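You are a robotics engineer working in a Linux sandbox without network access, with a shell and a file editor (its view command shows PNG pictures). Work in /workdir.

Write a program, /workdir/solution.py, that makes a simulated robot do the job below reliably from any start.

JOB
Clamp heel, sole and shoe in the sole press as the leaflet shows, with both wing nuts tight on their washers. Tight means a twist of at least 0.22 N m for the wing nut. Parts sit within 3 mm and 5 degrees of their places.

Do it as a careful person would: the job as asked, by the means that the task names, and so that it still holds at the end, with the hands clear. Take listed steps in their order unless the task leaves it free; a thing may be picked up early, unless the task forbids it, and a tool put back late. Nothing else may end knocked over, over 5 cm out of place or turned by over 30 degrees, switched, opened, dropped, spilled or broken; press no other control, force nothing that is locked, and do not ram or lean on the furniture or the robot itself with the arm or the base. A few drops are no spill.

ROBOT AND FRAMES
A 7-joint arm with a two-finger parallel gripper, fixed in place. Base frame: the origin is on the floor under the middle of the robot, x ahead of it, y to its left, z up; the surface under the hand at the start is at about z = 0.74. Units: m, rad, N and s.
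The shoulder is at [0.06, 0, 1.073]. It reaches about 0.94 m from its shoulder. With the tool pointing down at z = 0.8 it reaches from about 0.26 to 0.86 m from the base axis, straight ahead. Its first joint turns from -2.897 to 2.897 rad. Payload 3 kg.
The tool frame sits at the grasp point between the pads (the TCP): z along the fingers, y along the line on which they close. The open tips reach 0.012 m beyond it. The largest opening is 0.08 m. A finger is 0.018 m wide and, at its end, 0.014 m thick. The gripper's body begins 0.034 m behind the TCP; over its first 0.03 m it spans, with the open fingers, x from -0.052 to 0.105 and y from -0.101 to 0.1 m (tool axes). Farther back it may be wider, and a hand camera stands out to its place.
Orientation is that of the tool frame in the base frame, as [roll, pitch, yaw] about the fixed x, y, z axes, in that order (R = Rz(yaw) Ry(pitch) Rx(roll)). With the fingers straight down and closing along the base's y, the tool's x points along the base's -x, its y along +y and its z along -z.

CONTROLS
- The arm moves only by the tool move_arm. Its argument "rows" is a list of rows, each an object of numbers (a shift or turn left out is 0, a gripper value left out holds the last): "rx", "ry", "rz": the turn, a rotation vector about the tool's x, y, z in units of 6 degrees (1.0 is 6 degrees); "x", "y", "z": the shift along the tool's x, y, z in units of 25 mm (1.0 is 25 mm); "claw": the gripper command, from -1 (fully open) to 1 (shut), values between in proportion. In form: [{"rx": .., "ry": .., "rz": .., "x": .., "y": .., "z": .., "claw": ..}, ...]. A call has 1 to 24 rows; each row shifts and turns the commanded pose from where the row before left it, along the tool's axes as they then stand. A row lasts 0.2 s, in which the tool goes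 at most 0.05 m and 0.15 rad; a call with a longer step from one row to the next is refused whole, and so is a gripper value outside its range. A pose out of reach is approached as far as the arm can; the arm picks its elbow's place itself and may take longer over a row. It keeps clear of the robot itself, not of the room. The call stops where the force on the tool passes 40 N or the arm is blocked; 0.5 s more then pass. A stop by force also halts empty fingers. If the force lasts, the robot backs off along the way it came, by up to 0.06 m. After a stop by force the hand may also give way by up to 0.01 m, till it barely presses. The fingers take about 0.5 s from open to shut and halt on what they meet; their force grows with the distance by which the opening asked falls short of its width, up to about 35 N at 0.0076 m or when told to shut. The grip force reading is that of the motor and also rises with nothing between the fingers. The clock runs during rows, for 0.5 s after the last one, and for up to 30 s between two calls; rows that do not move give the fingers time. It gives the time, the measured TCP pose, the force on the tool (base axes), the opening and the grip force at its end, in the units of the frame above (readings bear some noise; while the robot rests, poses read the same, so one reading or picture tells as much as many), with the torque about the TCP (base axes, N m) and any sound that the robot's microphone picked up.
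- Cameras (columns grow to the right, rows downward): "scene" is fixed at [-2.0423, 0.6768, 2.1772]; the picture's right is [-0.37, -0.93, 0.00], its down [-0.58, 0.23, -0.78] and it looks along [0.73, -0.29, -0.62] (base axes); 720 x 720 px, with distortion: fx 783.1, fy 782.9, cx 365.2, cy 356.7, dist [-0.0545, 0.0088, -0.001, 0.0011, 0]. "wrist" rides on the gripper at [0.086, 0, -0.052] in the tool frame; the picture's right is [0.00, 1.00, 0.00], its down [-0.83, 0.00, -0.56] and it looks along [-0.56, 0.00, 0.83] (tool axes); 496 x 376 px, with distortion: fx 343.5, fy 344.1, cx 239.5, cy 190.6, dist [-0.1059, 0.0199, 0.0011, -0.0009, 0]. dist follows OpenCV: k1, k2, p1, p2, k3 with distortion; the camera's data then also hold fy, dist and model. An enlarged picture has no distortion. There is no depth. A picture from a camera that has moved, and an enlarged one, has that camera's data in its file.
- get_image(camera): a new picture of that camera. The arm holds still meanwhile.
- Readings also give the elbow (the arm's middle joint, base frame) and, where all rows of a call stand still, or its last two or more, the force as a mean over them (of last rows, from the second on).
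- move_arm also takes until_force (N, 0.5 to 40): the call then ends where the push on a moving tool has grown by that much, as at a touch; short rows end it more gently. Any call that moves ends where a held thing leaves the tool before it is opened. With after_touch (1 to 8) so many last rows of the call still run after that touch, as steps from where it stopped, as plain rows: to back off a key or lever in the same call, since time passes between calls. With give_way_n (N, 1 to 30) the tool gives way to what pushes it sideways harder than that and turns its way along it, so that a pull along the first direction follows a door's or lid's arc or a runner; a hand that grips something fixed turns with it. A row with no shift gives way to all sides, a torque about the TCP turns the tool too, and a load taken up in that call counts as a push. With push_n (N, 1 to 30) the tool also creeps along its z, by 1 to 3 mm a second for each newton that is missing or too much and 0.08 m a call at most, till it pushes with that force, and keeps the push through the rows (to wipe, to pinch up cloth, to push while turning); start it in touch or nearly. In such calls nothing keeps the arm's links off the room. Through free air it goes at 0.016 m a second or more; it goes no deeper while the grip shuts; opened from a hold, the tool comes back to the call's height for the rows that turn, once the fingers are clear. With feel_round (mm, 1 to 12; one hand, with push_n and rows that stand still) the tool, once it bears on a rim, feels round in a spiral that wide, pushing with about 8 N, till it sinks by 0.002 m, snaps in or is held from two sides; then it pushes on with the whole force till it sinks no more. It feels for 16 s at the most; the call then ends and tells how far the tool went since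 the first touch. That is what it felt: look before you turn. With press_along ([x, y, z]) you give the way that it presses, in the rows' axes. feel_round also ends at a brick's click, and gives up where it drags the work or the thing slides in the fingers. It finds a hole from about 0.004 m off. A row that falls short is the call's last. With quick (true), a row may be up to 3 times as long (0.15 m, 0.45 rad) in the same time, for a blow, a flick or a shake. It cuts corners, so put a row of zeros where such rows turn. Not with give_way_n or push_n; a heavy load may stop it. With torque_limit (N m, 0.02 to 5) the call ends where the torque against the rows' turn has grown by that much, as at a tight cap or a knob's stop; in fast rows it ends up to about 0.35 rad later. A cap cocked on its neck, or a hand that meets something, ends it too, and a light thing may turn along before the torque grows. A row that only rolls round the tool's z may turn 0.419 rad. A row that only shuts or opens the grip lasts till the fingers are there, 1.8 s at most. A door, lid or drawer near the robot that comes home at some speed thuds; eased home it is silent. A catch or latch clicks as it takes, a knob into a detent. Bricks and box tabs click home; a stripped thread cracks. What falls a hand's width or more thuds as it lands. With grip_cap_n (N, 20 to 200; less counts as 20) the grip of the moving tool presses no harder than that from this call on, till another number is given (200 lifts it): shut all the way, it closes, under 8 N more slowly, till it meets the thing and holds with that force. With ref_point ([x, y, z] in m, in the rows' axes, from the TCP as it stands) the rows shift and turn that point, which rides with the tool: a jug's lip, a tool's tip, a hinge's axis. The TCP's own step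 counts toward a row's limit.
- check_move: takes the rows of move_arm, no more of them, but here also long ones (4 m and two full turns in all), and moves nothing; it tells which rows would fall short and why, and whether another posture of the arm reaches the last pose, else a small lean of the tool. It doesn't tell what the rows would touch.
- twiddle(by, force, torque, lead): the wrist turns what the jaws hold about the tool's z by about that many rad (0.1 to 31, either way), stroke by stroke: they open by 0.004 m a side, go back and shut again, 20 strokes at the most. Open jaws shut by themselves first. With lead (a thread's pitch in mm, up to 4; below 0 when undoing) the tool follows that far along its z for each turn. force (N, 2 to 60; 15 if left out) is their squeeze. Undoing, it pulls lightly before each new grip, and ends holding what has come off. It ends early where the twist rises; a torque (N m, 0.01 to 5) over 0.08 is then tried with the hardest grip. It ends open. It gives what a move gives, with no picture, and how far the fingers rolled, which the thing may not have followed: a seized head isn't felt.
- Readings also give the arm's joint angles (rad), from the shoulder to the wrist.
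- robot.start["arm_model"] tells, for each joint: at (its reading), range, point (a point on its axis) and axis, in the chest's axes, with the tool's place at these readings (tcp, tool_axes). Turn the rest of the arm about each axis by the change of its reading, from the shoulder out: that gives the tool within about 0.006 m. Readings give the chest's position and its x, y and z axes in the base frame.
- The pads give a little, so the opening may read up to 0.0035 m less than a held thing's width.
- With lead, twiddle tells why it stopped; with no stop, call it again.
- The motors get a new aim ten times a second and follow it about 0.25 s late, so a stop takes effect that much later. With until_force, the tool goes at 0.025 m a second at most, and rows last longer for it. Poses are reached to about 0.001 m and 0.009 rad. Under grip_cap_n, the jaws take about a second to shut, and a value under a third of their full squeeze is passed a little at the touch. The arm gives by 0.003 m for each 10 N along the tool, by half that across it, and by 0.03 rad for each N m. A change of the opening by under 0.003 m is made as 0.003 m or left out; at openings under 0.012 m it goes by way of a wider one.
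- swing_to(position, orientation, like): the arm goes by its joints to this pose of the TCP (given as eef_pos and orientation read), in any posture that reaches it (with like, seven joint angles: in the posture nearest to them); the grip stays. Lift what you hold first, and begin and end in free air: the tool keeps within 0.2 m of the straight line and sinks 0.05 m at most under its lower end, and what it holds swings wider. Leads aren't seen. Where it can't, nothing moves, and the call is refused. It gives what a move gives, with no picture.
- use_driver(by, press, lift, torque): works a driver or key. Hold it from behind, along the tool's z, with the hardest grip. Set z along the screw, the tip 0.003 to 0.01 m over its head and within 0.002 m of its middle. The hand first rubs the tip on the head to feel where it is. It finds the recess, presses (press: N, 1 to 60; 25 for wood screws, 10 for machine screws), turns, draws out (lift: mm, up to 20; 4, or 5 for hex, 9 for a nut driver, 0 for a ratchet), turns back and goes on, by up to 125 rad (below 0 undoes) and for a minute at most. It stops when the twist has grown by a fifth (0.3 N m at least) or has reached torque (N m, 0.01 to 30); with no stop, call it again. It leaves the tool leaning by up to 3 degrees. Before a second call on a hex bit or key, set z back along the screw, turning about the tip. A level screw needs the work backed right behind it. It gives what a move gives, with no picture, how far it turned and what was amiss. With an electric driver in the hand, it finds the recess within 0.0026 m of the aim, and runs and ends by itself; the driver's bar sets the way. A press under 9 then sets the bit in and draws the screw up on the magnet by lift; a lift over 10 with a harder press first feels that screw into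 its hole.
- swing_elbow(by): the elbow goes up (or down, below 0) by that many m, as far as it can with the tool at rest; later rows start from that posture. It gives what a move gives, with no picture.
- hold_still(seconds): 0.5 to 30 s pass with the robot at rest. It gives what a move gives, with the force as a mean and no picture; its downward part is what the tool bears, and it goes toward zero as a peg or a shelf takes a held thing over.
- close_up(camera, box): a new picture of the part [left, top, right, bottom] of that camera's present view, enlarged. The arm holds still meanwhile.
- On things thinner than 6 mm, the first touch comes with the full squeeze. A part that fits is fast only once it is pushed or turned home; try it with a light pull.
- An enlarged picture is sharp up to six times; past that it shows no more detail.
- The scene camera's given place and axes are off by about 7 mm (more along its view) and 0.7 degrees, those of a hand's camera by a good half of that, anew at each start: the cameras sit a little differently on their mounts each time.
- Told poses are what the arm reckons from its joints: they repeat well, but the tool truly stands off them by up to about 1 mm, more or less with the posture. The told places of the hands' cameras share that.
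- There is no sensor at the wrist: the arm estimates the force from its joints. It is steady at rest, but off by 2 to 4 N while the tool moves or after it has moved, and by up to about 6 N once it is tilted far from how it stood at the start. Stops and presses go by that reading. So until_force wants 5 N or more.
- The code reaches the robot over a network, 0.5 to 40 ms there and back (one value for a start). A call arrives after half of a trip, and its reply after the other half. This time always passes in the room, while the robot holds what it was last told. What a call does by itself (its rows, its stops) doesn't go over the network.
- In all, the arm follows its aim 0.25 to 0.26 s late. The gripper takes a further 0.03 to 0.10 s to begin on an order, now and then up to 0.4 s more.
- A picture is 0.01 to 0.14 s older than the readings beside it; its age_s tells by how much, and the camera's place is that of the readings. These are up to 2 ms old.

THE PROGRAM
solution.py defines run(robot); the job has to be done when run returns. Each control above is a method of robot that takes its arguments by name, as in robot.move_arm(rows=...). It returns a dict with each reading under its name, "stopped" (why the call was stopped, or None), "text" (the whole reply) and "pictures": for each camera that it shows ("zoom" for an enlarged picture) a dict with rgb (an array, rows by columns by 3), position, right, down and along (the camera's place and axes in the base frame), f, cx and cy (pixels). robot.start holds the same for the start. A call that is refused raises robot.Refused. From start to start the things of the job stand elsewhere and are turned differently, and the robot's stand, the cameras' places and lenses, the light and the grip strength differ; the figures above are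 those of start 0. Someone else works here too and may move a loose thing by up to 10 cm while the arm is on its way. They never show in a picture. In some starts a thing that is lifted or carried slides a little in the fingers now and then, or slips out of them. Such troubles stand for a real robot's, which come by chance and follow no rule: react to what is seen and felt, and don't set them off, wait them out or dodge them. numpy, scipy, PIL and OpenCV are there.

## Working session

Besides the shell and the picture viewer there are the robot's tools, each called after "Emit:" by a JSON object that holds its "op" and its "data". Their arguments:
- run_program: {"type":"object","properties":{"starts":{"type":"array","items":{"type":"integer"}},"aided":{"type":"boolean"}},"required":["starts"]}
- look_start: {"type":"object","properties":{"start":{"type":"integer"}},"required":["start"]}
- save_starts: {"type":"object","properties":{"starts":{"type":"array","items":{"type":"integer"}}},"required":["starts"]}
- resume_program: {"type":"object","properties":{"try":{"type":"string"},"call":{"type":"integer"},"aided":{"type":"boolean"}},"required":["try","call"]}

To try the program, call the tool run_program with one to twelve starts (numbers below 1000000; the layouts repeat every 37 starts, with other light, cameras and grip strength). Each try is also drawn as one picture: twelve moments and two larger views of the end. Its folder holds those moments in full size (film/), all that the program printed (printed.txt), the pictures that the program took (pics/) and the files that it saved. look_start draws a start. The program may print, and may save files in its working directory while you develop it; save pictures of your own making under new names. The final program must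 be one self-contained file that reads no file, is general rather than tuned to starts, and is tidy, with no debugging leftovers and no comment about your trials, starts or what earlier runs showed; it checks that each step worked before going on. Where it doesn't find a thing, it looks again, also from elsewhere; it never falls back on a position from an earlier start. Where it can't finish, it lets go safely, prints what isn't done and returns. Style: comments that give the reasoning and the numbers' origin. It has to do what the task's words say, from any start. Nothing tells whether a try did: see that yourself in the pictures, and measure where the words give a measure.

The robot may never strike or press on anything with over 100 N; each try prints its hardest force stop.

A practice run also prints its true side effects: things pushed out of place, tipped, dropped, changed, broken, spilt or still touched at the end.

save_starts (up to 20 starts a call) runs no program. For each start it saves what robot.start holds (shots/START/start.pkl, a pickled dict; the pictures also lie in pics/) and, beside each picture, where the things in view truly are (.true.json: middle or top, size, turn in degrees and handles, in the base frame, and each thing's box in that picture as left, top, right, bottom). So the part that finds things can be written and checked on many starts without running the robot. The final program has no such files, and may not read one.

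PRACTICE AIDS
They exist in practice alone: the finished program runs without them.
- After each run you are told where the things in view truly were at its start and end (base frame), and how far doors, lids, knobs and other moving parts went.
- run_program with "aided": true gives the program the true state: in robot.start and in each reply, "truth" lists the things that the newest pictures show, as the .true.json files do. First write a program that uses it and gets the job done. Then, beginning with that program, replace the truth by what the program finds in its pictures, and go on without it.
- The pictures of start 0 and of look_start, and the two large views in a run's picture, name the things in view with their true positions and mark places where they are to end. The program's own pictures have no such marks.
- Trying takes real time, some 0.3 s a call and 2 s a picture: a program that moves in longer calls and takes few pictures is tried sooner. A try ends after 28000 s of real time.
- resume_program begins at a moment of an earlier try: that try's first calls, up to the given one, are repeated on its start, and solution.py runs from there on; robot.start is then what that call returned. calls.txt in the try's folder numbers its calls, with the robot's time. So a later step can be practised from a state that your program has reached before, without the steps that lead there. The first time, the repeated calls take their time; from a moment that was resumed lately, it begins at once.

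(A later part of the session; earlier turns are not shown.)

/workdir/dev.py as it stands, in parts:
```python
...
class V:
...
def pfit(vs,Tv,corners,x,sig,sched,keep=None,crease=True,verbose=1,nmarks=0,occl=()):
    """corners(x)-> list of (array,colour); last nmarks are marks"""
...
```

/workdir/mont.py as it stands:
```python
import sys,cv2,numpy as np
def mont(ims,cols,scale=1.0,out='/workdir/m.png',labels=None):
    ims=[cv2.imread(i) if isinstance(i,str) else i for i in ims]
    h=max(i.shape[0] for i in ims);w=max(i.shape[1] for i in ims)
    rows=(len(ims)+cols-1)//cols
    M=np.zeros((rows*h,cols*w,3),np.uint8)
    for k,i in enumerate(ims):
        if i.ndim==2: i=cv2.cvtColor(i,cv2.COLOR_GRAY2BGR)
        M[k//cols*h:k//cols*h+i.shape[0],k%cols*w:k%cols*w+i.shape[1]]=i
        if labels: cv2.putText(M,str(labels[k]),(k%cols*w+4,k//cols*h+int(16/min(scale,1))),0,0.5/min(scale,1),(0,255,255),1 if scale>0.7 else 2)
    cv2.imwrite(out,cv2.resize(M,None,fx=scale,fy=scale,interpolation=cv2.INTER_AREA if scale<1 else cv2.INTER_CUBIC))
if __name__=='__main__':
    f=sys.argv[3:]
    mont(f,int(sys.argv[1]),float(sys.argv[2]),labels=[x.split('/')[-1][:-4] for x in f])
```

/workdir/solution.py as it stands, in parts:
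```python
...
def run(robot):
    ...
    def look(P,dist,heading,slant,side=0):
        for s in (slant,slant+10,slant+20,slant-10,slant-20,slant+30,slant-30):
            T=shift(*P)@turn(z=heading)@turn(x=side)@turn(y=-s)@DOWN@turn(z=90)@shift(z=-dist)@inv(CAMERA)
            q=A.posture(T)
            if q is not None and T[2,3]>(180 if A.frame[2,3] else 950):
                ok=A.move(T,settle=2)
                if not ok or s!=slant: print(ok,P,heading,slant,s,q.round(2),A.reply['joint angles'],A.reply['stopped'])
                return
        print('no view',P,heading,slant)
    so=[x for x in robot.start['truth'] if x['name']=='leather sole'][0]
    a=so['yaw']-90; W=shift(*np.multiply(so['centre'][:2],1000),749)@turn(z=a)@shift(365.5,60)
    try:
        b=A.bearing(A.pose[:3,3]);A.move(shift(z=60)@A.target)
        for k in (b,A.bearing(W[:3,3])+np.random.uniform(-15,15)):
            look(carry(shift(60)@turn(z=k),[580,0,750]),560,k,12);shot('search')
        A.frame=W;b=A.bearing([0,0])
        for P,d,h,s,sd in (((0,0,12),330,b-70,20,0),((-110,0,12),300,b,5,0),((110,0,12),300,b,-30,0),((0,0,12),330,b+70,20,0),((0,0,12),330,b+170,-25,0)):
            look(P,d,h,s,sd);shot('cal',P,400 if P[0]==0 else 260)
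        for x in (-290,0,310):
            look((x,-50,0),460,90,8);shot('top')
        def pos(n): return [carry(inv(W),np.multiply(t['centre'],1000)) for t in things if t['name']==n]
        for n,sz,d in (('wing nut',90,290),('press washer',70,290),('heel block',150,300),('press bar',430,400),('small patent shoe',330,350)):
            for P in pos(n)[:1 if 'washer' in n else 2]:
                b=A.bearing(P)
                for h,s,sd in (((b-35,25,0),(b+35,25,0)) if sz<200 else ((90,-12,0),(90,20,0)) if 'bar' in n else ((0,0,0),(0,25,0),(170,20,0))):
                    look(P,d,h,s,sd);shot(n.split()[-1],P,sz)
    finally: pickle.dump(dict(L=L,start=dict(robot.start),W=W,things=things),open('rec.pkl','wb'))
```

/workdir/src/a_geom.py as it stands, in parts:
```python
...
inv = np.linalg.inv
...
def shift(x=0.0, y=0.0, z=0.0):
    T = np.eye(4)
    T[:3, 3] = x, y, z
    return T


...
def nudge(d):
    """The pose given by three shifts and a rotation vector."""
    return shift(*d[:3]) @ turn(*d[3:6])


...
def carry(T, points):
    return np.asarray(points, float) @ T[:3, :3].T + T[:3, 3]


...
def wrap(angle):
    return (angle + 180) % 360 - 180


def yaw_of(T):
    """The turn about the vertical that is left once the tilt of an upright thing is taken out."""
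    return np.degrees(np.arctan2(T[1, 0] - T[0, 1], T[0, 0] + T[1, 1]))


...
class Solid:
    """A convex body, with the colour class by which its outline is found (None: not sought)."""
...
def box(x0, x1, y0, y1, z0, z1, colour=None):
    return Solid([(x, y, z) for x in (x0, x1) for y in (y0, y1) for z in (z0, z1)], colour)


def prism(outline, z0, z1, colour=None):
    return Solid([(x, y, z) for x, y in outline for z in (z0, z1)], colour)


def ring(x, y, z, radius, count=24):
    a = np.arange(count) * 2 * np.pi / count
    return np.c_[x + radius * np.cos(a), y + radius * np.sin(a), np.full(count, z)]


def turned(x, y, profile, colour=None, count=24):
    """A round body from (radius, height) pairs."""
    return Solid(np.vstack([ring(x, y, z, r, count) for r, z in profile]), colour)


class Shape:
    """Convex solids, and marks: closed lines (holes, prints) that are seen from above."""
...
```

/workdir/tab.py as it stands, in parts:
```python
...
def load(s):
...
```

Emit:
{"op": "run_program", "data": {"starts": [7,12,30], "aided": true}}

```text
start 7: the program ran to its end; ended at 74 s after 48 calls; force stops 0; side effects: none; picture: runs/008_start7/film.png
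truly, at the start (base frame, m): heel block middle [0.715, 0.352, 0.765], turned 112.0 degrees; leather sole middle [0.231, 0.734, 0.76], turned 45.0 degrees; small patent shoe middle [0.312, 0.652, 0.784], turned 45.0 degrees; press bar middle [0.529, 0.305, 0.788], turned -43.0 degrees; press washer middle [0.783, 0.281, 0.758], turned -45.0 degrees; press washer middle [0.74, 0.239, 0.758], turned -45.0 degrees; wing nut middle [0.353, 0.356, 0.748], turned -34.0 degrees; wing nut middle [0.841, 0.34, 0.76], turned 126.0 degrees; press board middle [0.489, 0.475, 0.772], turned -45.0 degrees
truly, at the end (base frame, m): heel block middle [0.715, 0.352, 0.765], turned 112.0 degrees; leather sole middle [0.231, 0.734, 0.76], turned 45.0 degrees; small patent shoe middle [0.312, 0.652, 0.784], turned 45.0 degrees; press bar middle [0.529, 0.305, 0.788], turned -43.0 degrees; press washer middle [0.783, 0.281, 0.758], turned -45.0 degrees; press washer middle [0.74, 0.239, 0.758], turned -45.0 degrees; wing nut middle [0.353, 0.356, 0.748], turned -34.0 degrees; wing nut middle [0.841, 0.34, 0.76], turned 126.0 degrees; press board middle [0.489, 0.475, 0.772], turned -45.0 degrees; sole press middle [0.532, 0.518, 0.821], turned -45.0 degrees
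True (-110, 0, 12) 92.67700115223717 5 15 [0.97 0.86 0.01 0.98 0.04 1.64 0.14] [0.911, 0.864, 0.119, 0.969, -0.033, 1.648, 0.168] None
no view (110, 0, 12) 92.67700115223717 -30
True (-290, -50, 0) 90 8 18 [1.24 0.55 0.02 1.15 0.12 1.7  0.47] [1.07, 0.562, 0.279, 1.147, -0.005, 1.696, 0.538] None
True (310, -50, 0) 90 8 18 [ 0.38  0.46 -0.01  1.29 -0.11  1.65 -0.41] [0.347, 0.463, 0.033, 1.283, -0.12, 1.658, -0.401] None
True [344.43520831  92.73506474  11.        ] 33.53275840016305 25 35 [ 0.47  0.96 -0.    0.91 -0.01  1.26  0.67] [0.511, 0.967, -0.08, 0.899, 0.061, 1.267, 0.649] None
True [344.43520831  92.73506474  11.        ] 103.53275840016305 25 35 [ 0.35  0.96  0.    0.91  0.01  1.26 -0.67] [0.3, 0.962, 0.099, 0.908, -0.079, 1.264, -0.639] None
True [ 148.56662992 -152.63098834   39.        ] 90 -12 -2 [ 0.64  0.73 -0.01  0.91 -0.1   2.13 -0.18] [0.599, 0.716, 0.065, 0.927, -0.141, 2.122, -0.162] None

start 12: the program ran to its end; ended at 77 s after 49 calls; force stops 0; side effects: none; picture: runs/008_start12/film.png
truly, at the start (base frame, m): heel block middle [0.616, 0.235, 0.765], turned 45.0 degrees; leather sole middle [0.125, 0.628, 0.76], turned 45.0 degrees; small patent shoe middle [0.206, 0.546, 0.784], turned 45.0 degrees; press bar middle [0.339, 0.316, 0.769], turned -45.0 degrees; press washer middle [0.677, 0.175, 0.758], turned -45.0 degrees; press washer middle [0.634, 0.132, 0.758], turned -45.0 degrees; wing nut middle [0.447, 0.081, 0.76], turned -157.0 degrees; wing nut middle [0.729, 0.288, 0.747], turned 131.0 degrees; press board middle [0.383, 0.369, 0.772], turned -45.0 degrees; sole press middle [0.426, 0.412, 0.821], turned -45.0 degrees
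truly, at the end (base frame, m): heel block middle [0.616, 0.235, 0.765], turned 45.0 degrees; leather sole middle [0.125, 0.628, 0.76], turned 45.0 degrees; small patent shoe middle [0.206, 0.546, 0.784], turned 45.0 degrees; press bar middle [0.339, 0.316, 0.769], turned -45.0 degrees; press washer middle [0.677, 0.175, 0.758], turned -45.0 degrees; press washer middle [0.634, 0.132, 0.758], turned -45.0 degrees; wing nut middle [0.447, 0.081, 0.76], turned -157.0 degrees; wing nut middle [0.729, 0.288, 0.747], turned 131.0 degrees; press board middle [0.383, 0.369, 0.772], turned -45.0 degrees; sole press middle [0.426, 0.412, 0.821], turned -45.0 degrees
True (110, 0, 12) 93.39041333369107 -30 0 [ 0.7   0.64 -0.01  1.36 -0.08  1.73 -0.14] [0.787, 0.646, -0.129, 1.363, -0.024, 1.724, -0.185] None
True [-250.24159467  -60.70710678   35.        ] 0 25 15 [1.23 0.05 0.05 2.13 0.4  0.84 1.82] [1.084, 0.049, 0.204, 2.135, 0.386, 0.827, 1.829] None

start 30: the program ran to its end; ended at 79 s after 49 calls; force stops 0; side effects: none; picture: runs/008_start30/film.png
truly, at the start (base frame, m): heel block middle [0.632, 0.265, 0.763], turned -70.0 degrees; leather sole middle [0.125, 0.628, 0.76], turned 45.0 degrees; small patent shoe middle [0.206, 0.546, 0.784], turned 45.0 degrees; press bar middle [0.402, 0.227, 0.765], turned 124.0 degrees; press washer middle [0.677, 0.175, 0.758], turned -45.0 degrees; press washer middle [0.634, 0.132, 0.758], turned -45.0 degrees; wing nut middle [0.625, -0.028, 0.747], turned 41.0 degrees; wing nut middle [0.712, 0.198, 0.76], turned 151.0 degrees
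truly, at the end (base frame, m): heel block middle [0.632, 0.265, 0.763], turned -70.0 degrees; leather sole middle [0.125, 0.628, 0.76], turned 45.0 degrees; small patent shoe middle [0.206, 0.546, 0.784], turned 45.0 degrees; press bar middle [0.402, 0.227, 0.765], turned 124.0 degrees; press board middle [0.383, 0.369, 0.772], turned -45.0 degrees; sole press middle [0.426, 0.412, 0.821], turned -45.0 degrees
True (110, 0, 12) 93.39128328637527 -30 0 [ 0.7   0.64 -0.01  1.37 -0.08  1.72 -0.14] [0.412, 0.679, 0.387, 1.354, -0.274, 1.758, -0.016] None
True [-250.24159467  -60.70710678   35.        ] 0 25 15 [1.23 0.05 0.05 2.13 0.4  0.84 1.82] [1.279, 0.049, 0.007, 2.129, 0.4, 0.836, 1.822] None
```

```bash
cd /workdir; cat > show2.py <<'E'
import sys,pickle,glob
from mont import *
ims=[];lab=[]
for f in sorted(glob.glob(sys.argv[1]+'/rec.pkl')):
    D=pickle.load(open(f,'rb'))
    for a in sys.argv[4:]:
        t,k=a.split(':');L=[l for l in D['L'] if l['tag']==t]
        for j in k:
            if int(j)<len(L): ims.append(np.ascontiguousarray(L[int(j)]['pic']['rgb'][::-1,::-1,::-1]));lab.append(f.split('/')[1].split('start')[1]+t+j)
mont(ims,int(sys.argv[2]),float(sys.argv[3]),labels=lab)
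E
python3 show2.py 'runs/008*' 6 0.55 top:12 nut:02 heel:0 bar:1; sed -i "s/if not ok or s!=slant: print/if not ok: print/; s/((110,0,12),300,b,-30,0)/((110,0,12),300,b,40,0)/" solution.py
```

```text
(no output)
```

View /workdir/m.png

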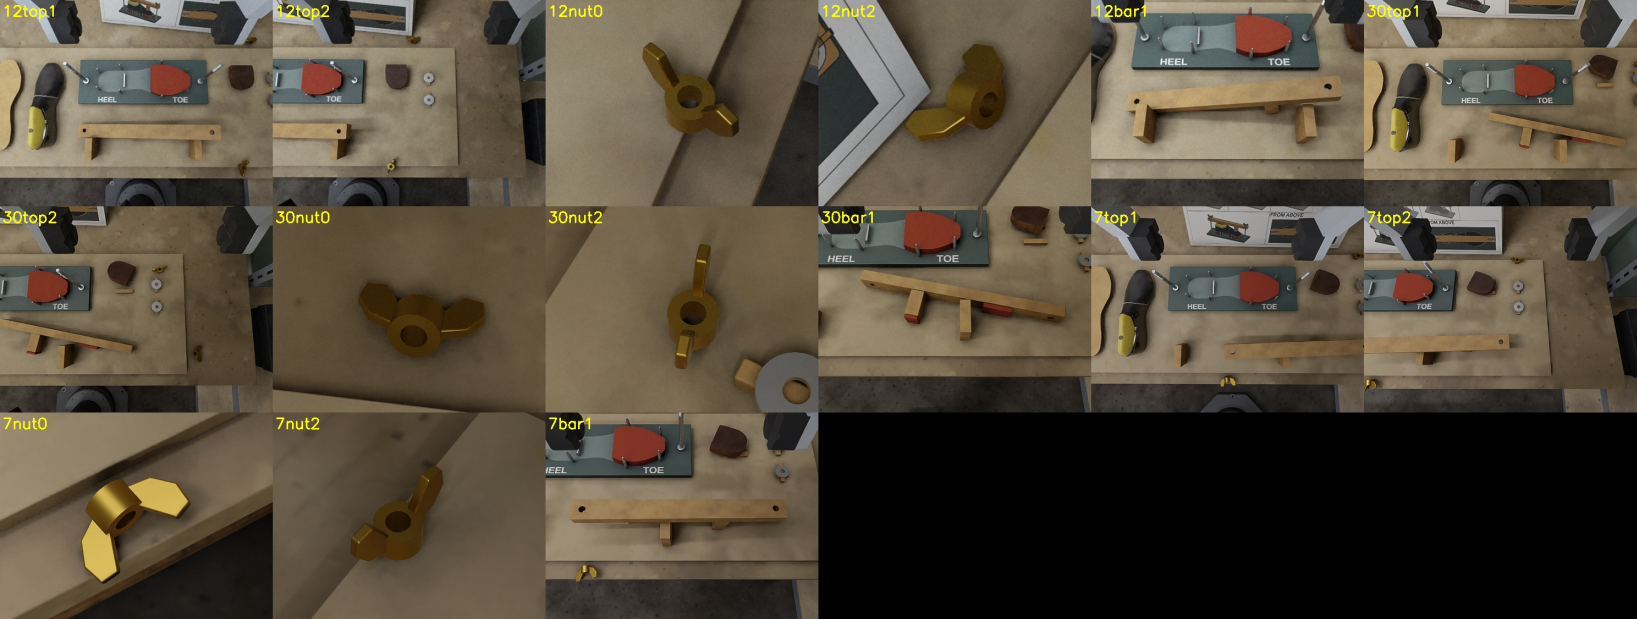

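```bash
cd /workdir; sed -i "s/look((x,-50,0),460,90,8)/look((x,-10,0),470,90,10)/" solution.py
```

```text
(no output)
```

Emit:
{"op": "run_program", "data": {"starts": [1,3,4,9,10,11,13,16,17,24,25,26], "aided": true}}

```text
start 1: the program ran to its end; ended at 77 s after 49 calls; force stops 0; side effects: none; picture: runs/009_start1/film.png
truly, at the start (base frame, m): heel block middle [0.552, -0.269, 0.765], turned 0.0 degrees; leather sole middle [0.482, 0.355, 0.76], turned 0.0 degrees; small patent shoe middle [0.482, 0.24, 0.784], turned 0.0 degrees; press bar middle [0.342, 0.014, 0.785], turned 100.0 degrees; wing nut middle [0.311, -0.195, 0.755], turned 4.0 degrees; wing nut middle [0.434, -0.343, 0.76], turned -105.0 degrees; press board middle [0.482, -0.01, 0.772], turned -90.0 degrees; sole press middle [0.542, -0.01, 0.821], turned -90.0 degrees
truly, at the end (base frame, m): heel block middle [0.552, -0.269, 0.765], turned 0.0 degrees; leather sole middle [0.482, 0.355, 0.76], turned 0.0 degrees; small patent shoe middle [0.482, 0.24, 0.784], turned 0.0 degrees; press bar middle [0.342, 0.014, 0.785], turned 100.0 degrees; wing nut middle [0.311, -0.195, 0.755], turned 4.0 degrees; wing nut middle [0.434, -0.343, 0.76], turned -105.0 degrees; press board middle [0.482, -0.01, 0.772], turned -90.0 degrees; sole press middle [0.542, -0.01, 0.821], turned -90.0 degrees

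start 3: the program ran to its end; ended at 77 s after 49 calls; force stops 0; side effects: none; picture: runs/009_start3/film.png
truly, at the start (base frame, m): heel block middle [0.616, 0.448, 0.765], turned 45.0 degrees; leather sole middle [0.124, 0.84, 0.76], turned 45.0 degrees; small patent shoe middle [0.206, 0.758, 0.784], turned 45.0 degrees; press bar middle [0.305, 0.504, 0.789], turned -45.0 degrees; press washer middle [0.677, 0.387, 0.758], turned -45.0 degrees; press washer middle [0.634, 0.345, 0.758], turned -45.0 degrees; wing nut middle [0.444, 0.274, 0.751], turned -39.0 degrees; wing nut middle [0.724, 0.305, 0.748], turned 58.0 degrees; press board middle [0.383, 0.581, 0.772], turned -45.0 degrees
truly, at the end (base frame, m): heel block middle [0.616, 0.448, 0.765], turned 45.0 degrees; leather sole middle [0.124, 0.84, 0.76], turned 45.0 degrees; small patent shoe middle [0.206, 0.758, 0.784], turned 45.0 degrees; press bar middle [0.305, 0.504, 0.789], turned -45.0 degrees; press washer middle [0.677, 0.387, 0.758], turned -45.0 degrees; press washer middle [0.634, 0.345, 0.758], turned -45.0 degrees; wing nut middle [0.444, 0.274, 0.751], turned -39.0 degrees; wing nut middle [0.724, 0.305, 0.748], turned 58.0 degrees; press board middle [0.383, 0.581, 0.772], turned -45.0 degrees; sole press middle [0.425, 0.624, 0.821], turned -45.0 degrees

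start 4: the program ran to its end; ended at 81 s after 49 calls; force stops 0; side effects: none; picture: runs/009_start4/film.png
truly, at the start (base frame, m): heel block middle [0.722, 0.206, 0.761], turned -58.0 degrees; leather sole middle [0.195, 0.557, 0.76], turned 45.0 degrees; small patent shoe middle [0.277, 0.476, 0.784], turned 45.0 degrees; press bar middle [0.376, 0.19, 0.765], turned 10.0 degrees; press washer middle [0.747, 0.104, 0.758], turned -45.0 degrees; press washer middle [0.705, 0.062, 0.758], turned -45.0 degrees; wing nut middle [0.802, 0.036, 0.753], turned 84.0 degrees; wing nut middle [0.586, -0.043, 0.76], turned 59.0 degrees
truly, at the end (base frame, m): heel block middle [0.722, 0.206, 0.761], turned -58.0 degrees; leather sole middle [0.195, 0.557, 0.76], turned 45.0 degrees; small patent shoe middle [0.277, 0.476, 0.784], turned 45.0 degrees; press bar middle [0.376, 0.19, 0.765], turned 10.0 degrees; wing nut middle [0.802, 0.036, 0.753], turned 84.0 degrees; wing nut middle [0.586, -0.043, 0.76], turned 59.0 degrees; press board middle [0.454, 0.299, 0.772], turned -45.0 degrees; sole press middle [0.496, 0.341, 0.821], turned -45.0 degrees; sole press leaflet middle [0.666, 0.511, 0.873], turned -45.0 degrees

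start 9: the program ran to its end; ended at 77 s after 49 calls; force stops 0; side effects: none; picture: runs/009_start9/film.png
truly, at the start (base frame, m): heel block middle [0.73, 0.23, 0.757], turned 173.0 degrees; leather sole middle [0.196, 0.557, 0.76], turned 45.0 degrees; small patent shoe middle [0.277, 0.475, 0.784], turned 45.0 degrees; press bar middle [0.376, 0.221, 0.789], turned -45.0 degrees; press washer middle [0.747, 0.104, 0.758], turned -45.0 degrees; press washer middle [0.705, 0.062, 0.758], turned -45.0 degrees; wing nut middle [0.538, -0.03, 0.754], turned 35.0 degrees; wing nut middle [0.611, -0.035, 0.76], turned 153.0 degrees
truly, at the end (base frame, m): leather sole middle [0.196, 0.557, 0.76], turned 45.0 degrees; small patent shoe middle [0.277, 0.475, 0.784], turned 45.0 degrees; press bar middle [0.376, 0.221, 0.789], turned -45.0 degrees; wing nut middle [0.538, -0.03, 0.754], turned 35.0 degrees; press board middle [0.454, 0.298, 0.772], turned -45.0 degrees; sole press middle [0.496, 0.341, 0.821], turned -45.0 degrees; sole press leaflet middle [0.635, 0.588, 0.873], turned -58.0 degrees

start 10: the program ran to its end; ended at 77 s after 49 calls; force stops 0; side effects: none; picture: runs/009_start10/film.png
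truly, at the start (base frame, m): heel block middle [0.673, -0.237, 0.763], turned -94.0 degrees; leather sole middle [0.582, 0.355, 0.76], turned 0.0 degrees; small patent shoe middle [0.582, 0.24, 0.784], turned 0.0 degrees; press bar middle [0.463, 0.016, 0.765], turned 62.0 degrees; press washer middle [0.652, -0.355, 0.758], turned -90.0 degrees; press washer middle [0.592, -0.355, 0.758], turned -90.0 degrees; wing nut middle [0.409, -0.237, 0.753], turned -37.0 degrees; wing nut middle [0.551, -0.422, 0.76], turned 120.0 degrees
truly, at the end (base frame, m): heel block middle [0.673, -0.237, 0.763], turned -94.0 degrees; leather sole middle [0.582, 0.355, 0.76], turned 0.0 degrees; small patent shoe middle [0.582, 0.24, 0.784], turned 0.0 degrees; press bar middle [0.463, 0.016, 0.765], turned 62.0 degrees; press washer middle [0.652, -0.355, 0.758], turned -90.0 degrees; press washer middle [0.592, -0.355, 0.758], turned -90.0 degrees; wing nut middle [0.409, -0.237, 0.753], turned -37.0 degrees; wing nut middle [0.551, -0.422, 0.76], turned 120.0 degrees; press board middle [0.582, -0.01, 0.772], turned -90.0 degrees; sole press middle [0.642, -0.01, 0.821], turned -90.0 degrees; sole press leaflet middle [0.898, -0.005, 0.873], turned -102.0 degrees

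start 11: the program ran to its end; ended at 79 s after 49 calls; force stops 0; side effects: none; picture: runs/009_start11/film.png
truly, at the start (base frame, m): heel block middle [0.572, 0.26, 0.763], turned -108.0 degrees; leather sole middle [0.054, 0.628, 0.76], turned 45.0 degrees; small patent shoe middle [0.136, 0.546, 0.784], turned 45.0 degrees; press bar middle [0.261, 0.297, 0.765], turned 139.0 degrees; press washer middle [0.606, 0.175, 0.758], turned -45.0 degrees; press washer middle [0.564, 0.132, 0.758], turned -45.0 degrees; wing nut middle [0.571, 0.011, 0.753], turned -59.0 degrees; wing nut middle [0.539, 0.178, 0.76], turned -55.0 degrees; sole press middle [0.355, 0.412, 0.821], turned -45.0 degrees; press board middle [0.313, 0.369, 0.772], turned -45.0 degrees
truly, at the end (base frame, m): heel block middle [0.572, 0.26, 0.763], turned -108.0 degrees; leather sole middle [0.054, 0.628, 0.76], turned 45.0 degrees; small patent shoe middle [0.136, 0.546, 0.784], turned 45.0 degrees; press bar middle [0.261, 0.297, 0.765], turned 139.0 degrees; wing nut middle [0.539, 0.178, 0.76], turned -55.0 degrees; press board middle [0.313, 0.369, 0.772], turned -45.0 degrees; sole press middle [0.355, 0.412, 0.821], turned -45.0 degrees; sole press leaflet middle [0.529, 0.628, 0.873], turned -45.0 degrees

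start 13: the program ran to its end; ended at 78 s after 49 calls; force stops 0; side effects: none; picture: runs/009_start13/film.png
truly, at the start (base frame, m): heel block middle [0.69, 0.396, 0.757], turned -159.0 degrees; leather sole middle [0.16, 0.734, 0.76], turned 45.0 degrees; small patent shoe middle [0.241, 0.652, 0.784], turned 45.0 degrees; press bar middle [0.343, 0.444, 0.765], turned -62.0 degrees; press washer middle [0.712, 0.281, 0.758], turned -45.0 degrees; press washer middle [0.67, 0.239, 0.758], turned -45.0 degrees; wing nut middle [0.51, 0.252, 0.76], turned 73.0 degrees; wing nut middle [0.818, 0.342, 0.747], turned -46.0 degrees; press board middle [0.418, 0.475, 0.772], turned -45.0 degrees; sole press middle [0.461, 0.518, 0.821], turned -45.0 degrees
truly, at the end (base frame, m): heel block middle [0.69, 0.396, 0.757], turned -159.0 degrees; leather sole middle [0.16, 0.734, 0.76], turned 45.0 degrees; small patent shoe middle [0.241, 0.652, 0.784], turned 45.0 degrees; press bar middle [0.343, 0.444, 0.765], turned -62.0 degrees; wing nut middle [0.51, 0.252, 0.76], turned 73.0 degrees; press board middle [0.418, 0.475, 0.772], turned -45.0 degrees; sole press middle [0.461, 0.518, 0.821], turned -45.0 degrees

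start 16: the program ran to its end; ended at 76 s after 49 calls; force stops 0; side effects: none; picture: runs/009_start16/film.png
truly, at the start (base frame, m): heel block middle [0.7, -0.205, 0.765], turned -99.0 degrees; leather sole middle [0.632, 0.405, 0.76], turned 0.0 degrees; small patent shoe middle [0.632, 0.29, 0.784], turned 0.0 degrees; press bar middle [0.522, 0.04, 0.789], turned -90.0 degrees; press washer middle [0.702, -0.305, 0.758], turned -90.0 degrees; press washer middle [0.642, -0.305, 0.758], turned -90.0 degrees; wing nut middle [0.461, -0.338, 0.751], turned -59.0 degrees; wing nut middle [0.571, -0.344, 0.76], turned -96.0 degrees; press board middle [0.632, 0.04, 0.772], turned -90.0 degrees; sole press middle [0.692, 0.04, 0.821], turned -90.0 degrees
truly, at the end (base frame, m): heel block middle [0.7, -0.205, 0.765], turned -99.0 degrees; leather sole middle [0.632, 0.405, 0.76], turned 0.0 degrees; small patent shoe middle [0.632, 0.29, 0.784], turned 0.0 degrees; press bar middle [0.522, 0.04, 0.789], turned -90.0 degrees; press washer middle [0.702, -0.305, 0.758], turned -90.0 degrees; press washer middle [0.642, -0.305, 0.758], turned -90.0 degrees; wing nut middle [0.461, -0.338, 0.751], turned -59.0 degrees; wing nut middle [0.571, -0.344, 0.76], turned -96.0 degrees; press board middle [0.632, 0.04, 0.772], turned -90.0 degrees; sole press middle [0.692, 0.04, 0.821], turned -90.0 degrees

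start 17: the program ran to its end; ended at 78 s after 49 calls; force stops 0; side effects: none; picture: runs/009_start17/film.png
truly, at the start (base frame, m): heel block middle [0.679, 0.268, 0.764], turned 103.0 degrees; leather sole middle [0.196, 0.628, 0.76], turned 45.0 degrees; small patent shoe middle [0.248, 0.489, 0.784], turned -131.0 degrees; press bar middle [0.376, 0.291, 0.789], turned -45.0 degrees; press washer middle [0.747, 0.175, 0.758], turned -45.0 degrees; press washer middle [0.705, 0.132, 0.758], turned -45.0 degrees; wing nut middle [0.598, 0.184, 0.76], turned -133.0 degrees; wing nut middle [0.65, -0.018, 0.76], turned -85.0 degrees
truly, at the end (base frame, m): heel block middle [0.679, 0.268, 0.764], turned 103.0 degrees; leather sole middle [0.196, 0.628, 0.76], turned 45.0 degrees; small patent shoe middle [0.248, 0.489, 0.784], turned -131.0 degrees; press bar middle [0.376, 0.291, 0.789], turned -45.0 degrees; press washer middle [0.747, 0.175, 0.758], turned -45.0 degrees; press washer middle [0.705, 0.132, 0.758], turned -45.0 degrees; wing nut middle [0.598, 0.184, 0.76], turned -133.0 degrees; wing nut middle [0.65, -0.018, 0.76], turned -85.0 degrees; press board middle [0.454, 0.369, 0.772], turned -45.0 degrees; sole press middle [0.496, 0.412, 0.821], turned -45.0 degrees

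start 24: the program ran to its end; ended at 77 s after 49 calls; force stops 0; side effects: none; picture: runs/009_start24/film.png
truly, at the start (base frame, m): heel block middle [0.708, 0.3, 0.764], turned 164.0 degrees; leather sole middle [0.231, 0.663, 0.76], turned 45.0 degrees; small patent shoe middle [0.312, 0.582, 0.784], turned 45.0 degrees; press bar middle [0.449, 0.354, 0.765], turned 142.0 degrees; press washer middle [0.783, 0.21, 0.758], turned -45.0 degrees; press washer middle [0.74, 0.168, 0.758], turned -45.0 degrees; wing nut middle [0.59, 0.17, 0.76], turned 153.0 degrees; wing nut middle [0.7, 0.079, 0.76], turned -75.0 degrees; press board middle [0.489, 0.405, 0.772], turned -45.0 degrees; sole press middle [0.532, 0.447, 0.821], turned -45.0 degrees
truly, at the end (base frame, m): heel block middle [0.708, 0.3, 0.764], turned 164.0 degrees; leather sole middle [0.231, 0.663, 0.76], turned 45.0 degrees; small patent shoe middle [0.312, 0.582, 0.784], turned 45.0 degrees; press bar middle [0.449, 0.354, 0.765], turned 142.0 degrees; press washer middle [0.783, 0.21, 0.758], turned -45.0 degrees; press washer middle [0.74, 0.168, 0.758], turned -45.0 degrees; wing nut middle [0.59, 0.17, 0.76], turned 153.0 degrees; wing nut middle [0.7, 0.079, 0.76], turned -75.0 degrees; press board middle [0.489, 0.405, 0.772], turned -45.0 degrees; sole press middle [0.532, 0.447, 0.821], turned -45.0 degrees

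start 25: the program ran to its end; ended at 76 s after 49 calls; force stops 0; side effects: none; picture: runs/009_start25/film.png
truly, at the start (base frame, m): heel block middle [0.632, 0.332, 0.764], turned -15.0 degrees; leather sole middle [0.125, 0.698, 0.76], turned 45.0 degrees; small patent shoe middle [0.216, 0.608, 0.784], turned -130.0 degrees; press bar middle [0.305, 0.362, 0.789], turned -45.0 degrees; press washer middle [0.677, 0.246, 0.758], turned -45.0 degrees; press washer middle [0.634, 0.203, 0.758], turned -45.0 degrees; wing nut middle [0.552, 0.239, 0.76], turned -33.0 degrees; wing nut middle [0.577, 0.176, 0.76], turned 68.0 degrees; press board middle [0.383, 0.44, 0.772], turned -45.0 degrees; sole press middle [0.425, 0.482, 0.821], turned -45.0 degrees
truly, at the end (base frame, m): heel block middle [0.632, 0.332, 0.764], turned -15.0 degrees; leather sole middle [0.125, 0.698, 0.76], turned 45.0 degrees; small patent shoe middle [0.216, 0.608, 0.784], turned -130.0 degrees; press bar middle [0.305, 0.362, 0.789], turned -45.0 degrees; press washer middle [0.677, 0.246, 0.758], turned -45.0 degrees; wing nut middle [0.552, 0.239, 0.76], turned -33.0 degrees; wing nut middle [0.577, 0.176, 0.76], turned 68.0 degrees; sole press middle [0.425, 0.482, 0.821], turned -45.0 degrees; press board middle [0.383, 0.44, 0.772], turned -45.0 degrees

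start 26: the program ran to its end; ended at 79 s after 49 calls; force stops 0; side effects: none; picture: runs/009_start26/film.png
truly, at the start (base frame, m): heel block middle [0.612, 0.253, 0.757], turned 41.0 degrees; leather sole middle [0.089, 0.592, 0.76], turned 45.0 degrees; small patent shoe middle [0.171, 0.511, 0.784], turned 45.0 degrees; press bar middle [0.357, 0.152, 0.765], turned 136.0 degrees; press washer middle [0.599, 0.097, 0.758], turned -45.0 degrees; wing nut middle [0.535, 0.151, 0.76], turned -37.0 degrees; wing nut middle [0.577, 0.0, 0.76], turned 2.0 degrees; sole press middle [0.39, 0.376, 0.821], turned -45.0 degrees; press board middle [0.348, 0.334, 0.772], turned -45.0 degrees
truly, at the end (base frame, m): heel block middle [0.612, 0.253, 0.757], turned 41.0 degrees; leather sole middle [0.089, 0.592, 0.76], turned 45.0 degrees; small patent shoe middle [0.171, 0.511, 0.784], turned 45.0 degrees; press bar middle [0.357, 0.152, 0.765], turned 136.0 degrees; wing nut middle [0.535, 0.151, 0.76], turned -37.0 degrees; press board middle [0.348, 0.334, 0.772], turned -45.0 degrees; sole press middle [0.39, 0.376, 0.821], turned -45.0 degrees
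```

```bash
cd /workdir; python3 show2.py 'runs/009*' 6 0.55 top:12
```

```text
(no output)
```

View /workdir/m.png

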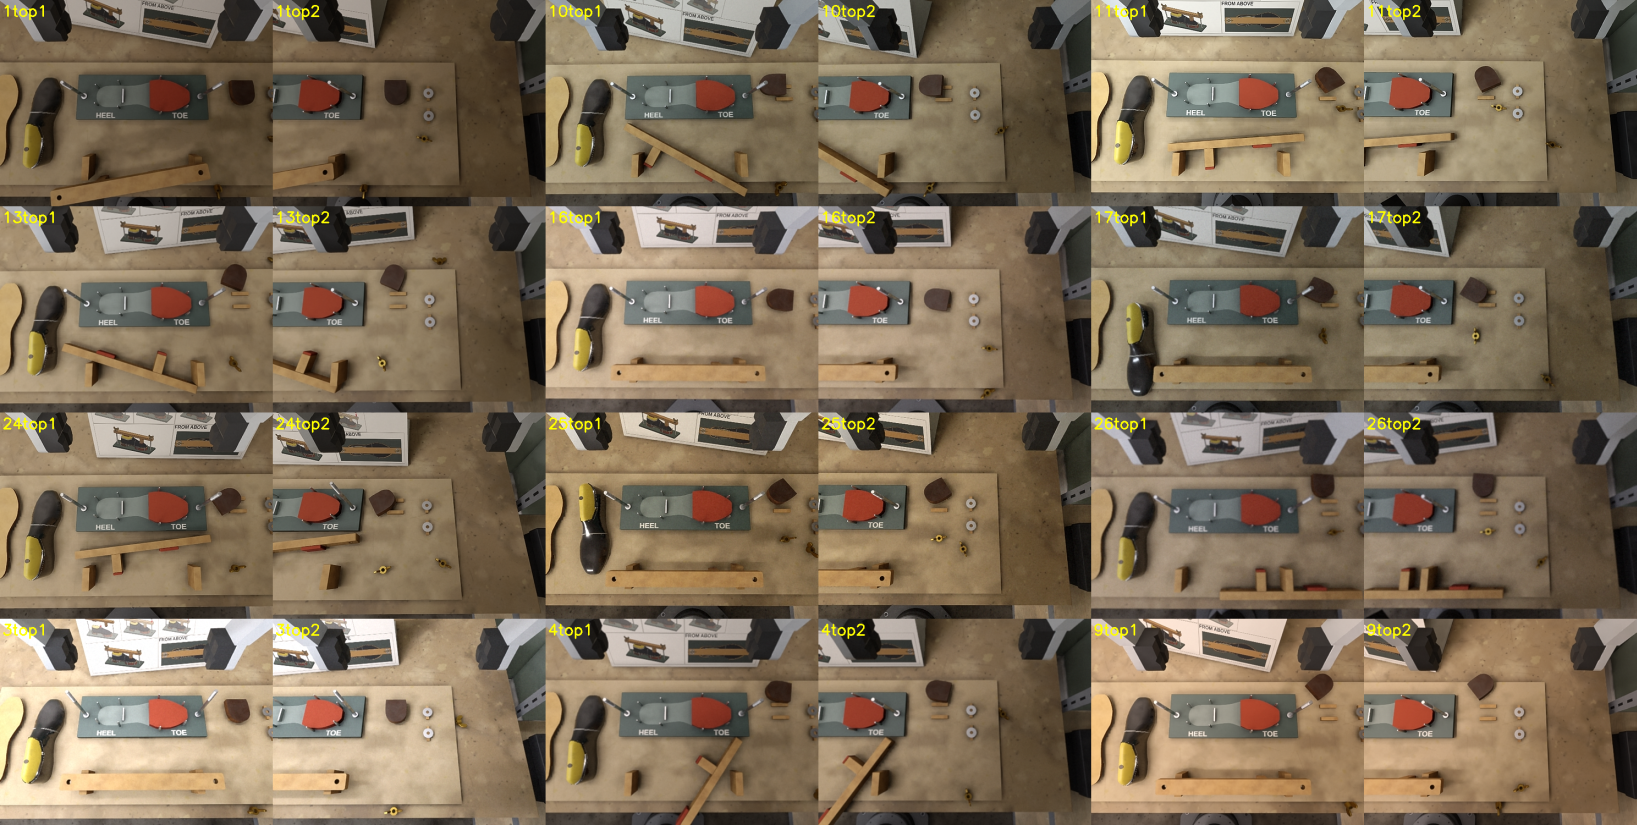

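```bash
cd /workdir; cat > src/b_models.py <<'E'
from a_geom import *
# ---------------------------------------------------------------- the things
# Sizes are measured in enlarged pictures from several sides. The press frame has its origin on
# the board under the middle of the press, x from HEEL to TOE and z up.

STUD_X, STUD_TOP = 150.0, 143.0
PLATE_TOP, BENCH_TOP = 12.0, -9.0
STAND_X, STAND_Y, STAND_TOP = 125.0, -170.0, 56.0

# The sole's outline as (x, left edge, right edge). Heel and toe pad are cut to the same line.
SOLE_LINE = np.array([
    (-119, 1, -1), (-117.5, 8.6, -8.6), (-114, 16.7, -16.7), (-108, 22.4, -22.6), (-100, 26.6, -26.7),
    (-92, 28.4, -27.9), (-75, 29.4, -28.1), (-64, 29.3, -27.6), (-55, 28.9, -25.8), (-38, 28.4, -22.8),
    (-24, 29.1, -21.4), (-12, 30.1, -20.8), (0, 32.7, -23.1), (12, 36.2, -27.6), (19, 37.6, -30.5),
    (34, 40.0, -37.8), (45, 40.6, -40.1), (60, 39.0, -40.5), (73, 36.1, -39.8), (86, 30.8, -36.1),
    (99, 24.0, -30.6), (110, 17.1, -24.1), (116, 12.0, -18.8), (119, 6.8, -13.2)])


def sole_outline(x0, x1):
    part = SOLE_LINE[(SOLE_LINE[:, 0] >= x0) & (SOLE_LINE[:, 0] <= x1)]
    return np.vstack([part[:, [0, 2]], part[::-1, :2]])


PINS = [(-114.5, 22.7), (-114.5, -22.7), (-59.3, 33.3), (-58.8, -30.5),
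        (45.6, 45.0), (45.1, -43.5), (109.4, 23.0), (109.2, -28.6)]
STUDS = [turned(x, 0, [(4, 12), (4, STUD_TOP - 1.7), (3, STUD_TOP)], "steel") for x in (-STUD_X, STUD_X)]
PRESS = Shape(
    [box(-169.6, 169.6, -59.7, 59.7, 0.5, PLATE_TOP - 0.3, "green"), prism(sole_outline(19, 119), 12, 28, "red"),
     box(-54, -50, -17, 17, 12, 20)]
    + [turned(x, y, [(3, 12), (3, 39), (1.1, 47)], "steel", 12) for x, y in PINS]
    + [turned(x, 0, [(7.5, 12), (7.5, 17)], count=12) for x in (-STUD_X, STUD_X)] + STUDS)
STANDS = [box(x - 8, x + 8, STAND_Y - 25, STAND_Y + 25, 0, STAND_TOP) for x in (-STAND_X, STAND_X)]
BOARD = box(-420, 420, -220, 100, BENCH_TOP, 0)
BENCH = box(-900, 580, -245, 500, -50, BENCH_TOP)
RIDGES = [box(341, 349, y - 20, y + 20, 0, 8) for y in (10, -50)] + \
         [box(240, 280, y - 4, y + 4, 0, 8) for y in (-5, 25)]

HEEL = Shape([prism(sole_outline(-119, -55) + [87, 0], 0, 16, "brown")])
SOLE = Shape([prism(sole_outline(a, b), 0, 6, "tan") for a, b in
              ((-119, -55), (-55, -38), (-38, -12), (-12, 0), (0, 19), (19, 119))])
BAR = Shape([box(-168, 168, -16, 16, 0, 18, "tan"), box(-91, -39, -14, 14, -8, 0, "red"),
             box(54, 78, -14, 14, -43, 0, "tan"), box(54, 78, -14, 14, -49, -43, "red")],
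            [ring(x, 0, 18, 5) for x in (-STUD_X, STUD_X)])
WASHER = Shape([turned(0, 0, [(13, 0), (13, 2.5)], "grey", 32)], [ring(0, 0, 2.5, 4.5)])
WING = [(6.3, 2.2), (16, 6), (21, 14), (19.8, 22), (13.2, 22.8), (6.5, 11.6)]
NUT = Shape([turned(0, 0, [(8.5, 0), (8.5, 11)], "brass")]
            + [Solid([(side * x, y, z) for x, z in WING for y in (-1.7, 1.7)], "brass") for side in (-1, 1)],
            [ring(0, 0, 11, 4.25), ring(0, 0, 0, 4.25)])
E
cat > dev2.py <<'E'
import sys,pickle,glob,time
sys.path.insert(0,'/workdir/src')
from b_models import *
import dev
from mont import mont
np.set_printoptions(precision=2,suppress=True,linewidth=170)
def surveys(pat='runs/00[89]*'):
    for f in sorted(glob.glob(pat+'/rec.pkl'),key=lambda f:int(f.split('start')[1].split('/')[0])):
        D=pickle.load(open(f,'rb'));D['s']=int(f.split('start')[1].split('/')[0])
        r=inv(D['W'])[:3,3]; r2=np.round((r[:2]-[-10,-542])/50)*50+[-10,-542]
        D['W']=D['W']@shift(*(r[:2]-r2))
        yield D
def truth(D,name):
    return [(carry(inv(D['W']),np.multiply(t['centre'],1000)),wrap(t['yaw']-yaw_of(D['W'])),t['tilt']) for t in D['things'] if t['name'].endswith(name)]
E
cat > c1.py <<'E'
from dev2 import *
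out={}
for D in surveys():
    vs=[dev.V(l) for l in D['L'] if l['tag'] in('cal',)]+[dev.V(l) for l in D['L'] if l['tag']=='top'][1:2]
    for i,v in enumerate(vs): v.k=i
    n=len(vs)
    Tv=lambda v,x:inv(v.told@nudge(x[12+6*v.k:18+6*v.k])@nudge(x[:6]))@D['W']@nudge(x[6:12])
    C=[(s.corners,s.colour) for s in PRESS.solids]
    x,M=dev.pfit(vs,Tv,lambda x:C,np.zeros(12+6*n),np.r_[5,5,5,1,1,1,3,3,3,.01,.01,1,np.ones(6*n)*1e-3],[7,7,4,4,2],keep=lambda P,S:(S<2)&(P[:,2]>1),verbose=0)
    x,M=dev.pfit(vs,Tv,lambda x:C,x,np.r_[5,5,5,1,1,1,3,3,3,.01,.01,1,np.tile([.3,.3,.3,.03,.03,.03],n)],[2,1.5,1,1],keep=lambda P,S:P[:,2]>1,verbose=0)
    print(D['s'],n,x[:6],x[[6,7,8,11]],x[12:].reshape(-1,6).std(0))
    out[D['s']]=(nudge(x[:6]),D['W']@nudge(x[6:12]))
pickle.dump(out,open('cals.pkl','wb'))
E
time python3 c1.py
```

```text
1 6 [ 1.71 -0.27 10.06 -0.17 -0.07  0.34] [-0.41 -0.33  1.68 -0.18] [0.13 0.12 0.23 0.02 0.01 0.02]
3 6 [-1.01  0.08 -5.25 -0.25  0.13  0.01] [-1.41  0.66  1.72  0.09] [0.13 0.14 0.23 0.02 0.01 0.01]
4 6 [-5.59 -2.73  4.62  0.07 -0.2  -0.02] [-0.12 -0.95  0.2   0.06] [0.14 0.14 0.39 0.02 0.01 0.01]
7 6 [-3.8   3.11 -3.3   0.16  0.12 -0.01] [-0.52  0.61  1.4   0.05] [0.06 0.04 0.19 0.02 0.01 0.01]
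9 6 [-0.08  1.94 -2.52  0.11  0.05 -0.07] [1.06 1.27 3.4  0.01] [0.23 0.12 0.14 0.03 0.02 0.02]
10 6 [ 2.42 -0.34 -4.4   0.02  0.33  0.55] [ 0.03 -0.27  2.18 -0.02] [0.1  0.1  0.37 0.02 0.01 0.01]
11 6 [-0.33 -4.74  2.17  0.18 -0.56 -0.38] [ 0.41 -0.34  1.29  0.14] [0.08 0.09 0.09 0.02 0.01 0.01]
12 6 [ 2.9  -3.29 -2.37 -0.24 -0.07 -0.21] [ 0.08 -1.05  1.87  0.01] [0.09 0.13 0.29 0.01 0.01 0.02]
13 6 [ 2.87 -0.01  3.7  -0.25  0.26  0.4 ] [-0.41 -1.28  1.99 -0.03] [0.09 0.1  0.13 0.02 0.01 0.01]
16 6 [ 0.35 -1.13 -3.66  0.1   0.07  0.11] [ 1.45 -0.27  1.89 -0.12] [0.08 0.1  0.22 0.01 0.01 0.01]
17 6 [-1.64 -1.99  6.46  0.12  0.14 -0.09] [ 0.3  -0.03  0.94  0.04] [0.06 0.19 0.32 0.02 0.01 0.01]
24 6 [ 0.02 -3.61  4.09 -0.33 -0.22  0.2 ] [-0.53 -0.72  1.84  0.14] [0.13 0.09 0.22 0.02 0.01 0.01]
25 6 [-3.97 -4.14  4.28  0.   -0.02 -0.31] [-2.1   0.12  1.31  0.19] [0.07 0.1  0.14 0.02 0.01 0.02]
26 6 [-0.52  2.54  1.27 -0.08  0.12  0.07] [ 0.65 -0.16  1.74 -0.06] [0.09 0.13 0.22 0.02 0.01 0.01]
30 6 [ 2.67  1.33  5.35 -0.02  0.19 -0.07] [ 0.52 -0.34  1.45  0.05] [0.1  0.1  0.22 0.01 0.01 0.01]
real	0m23.771s
user	0m37.017s
sys	0m0.175s
```

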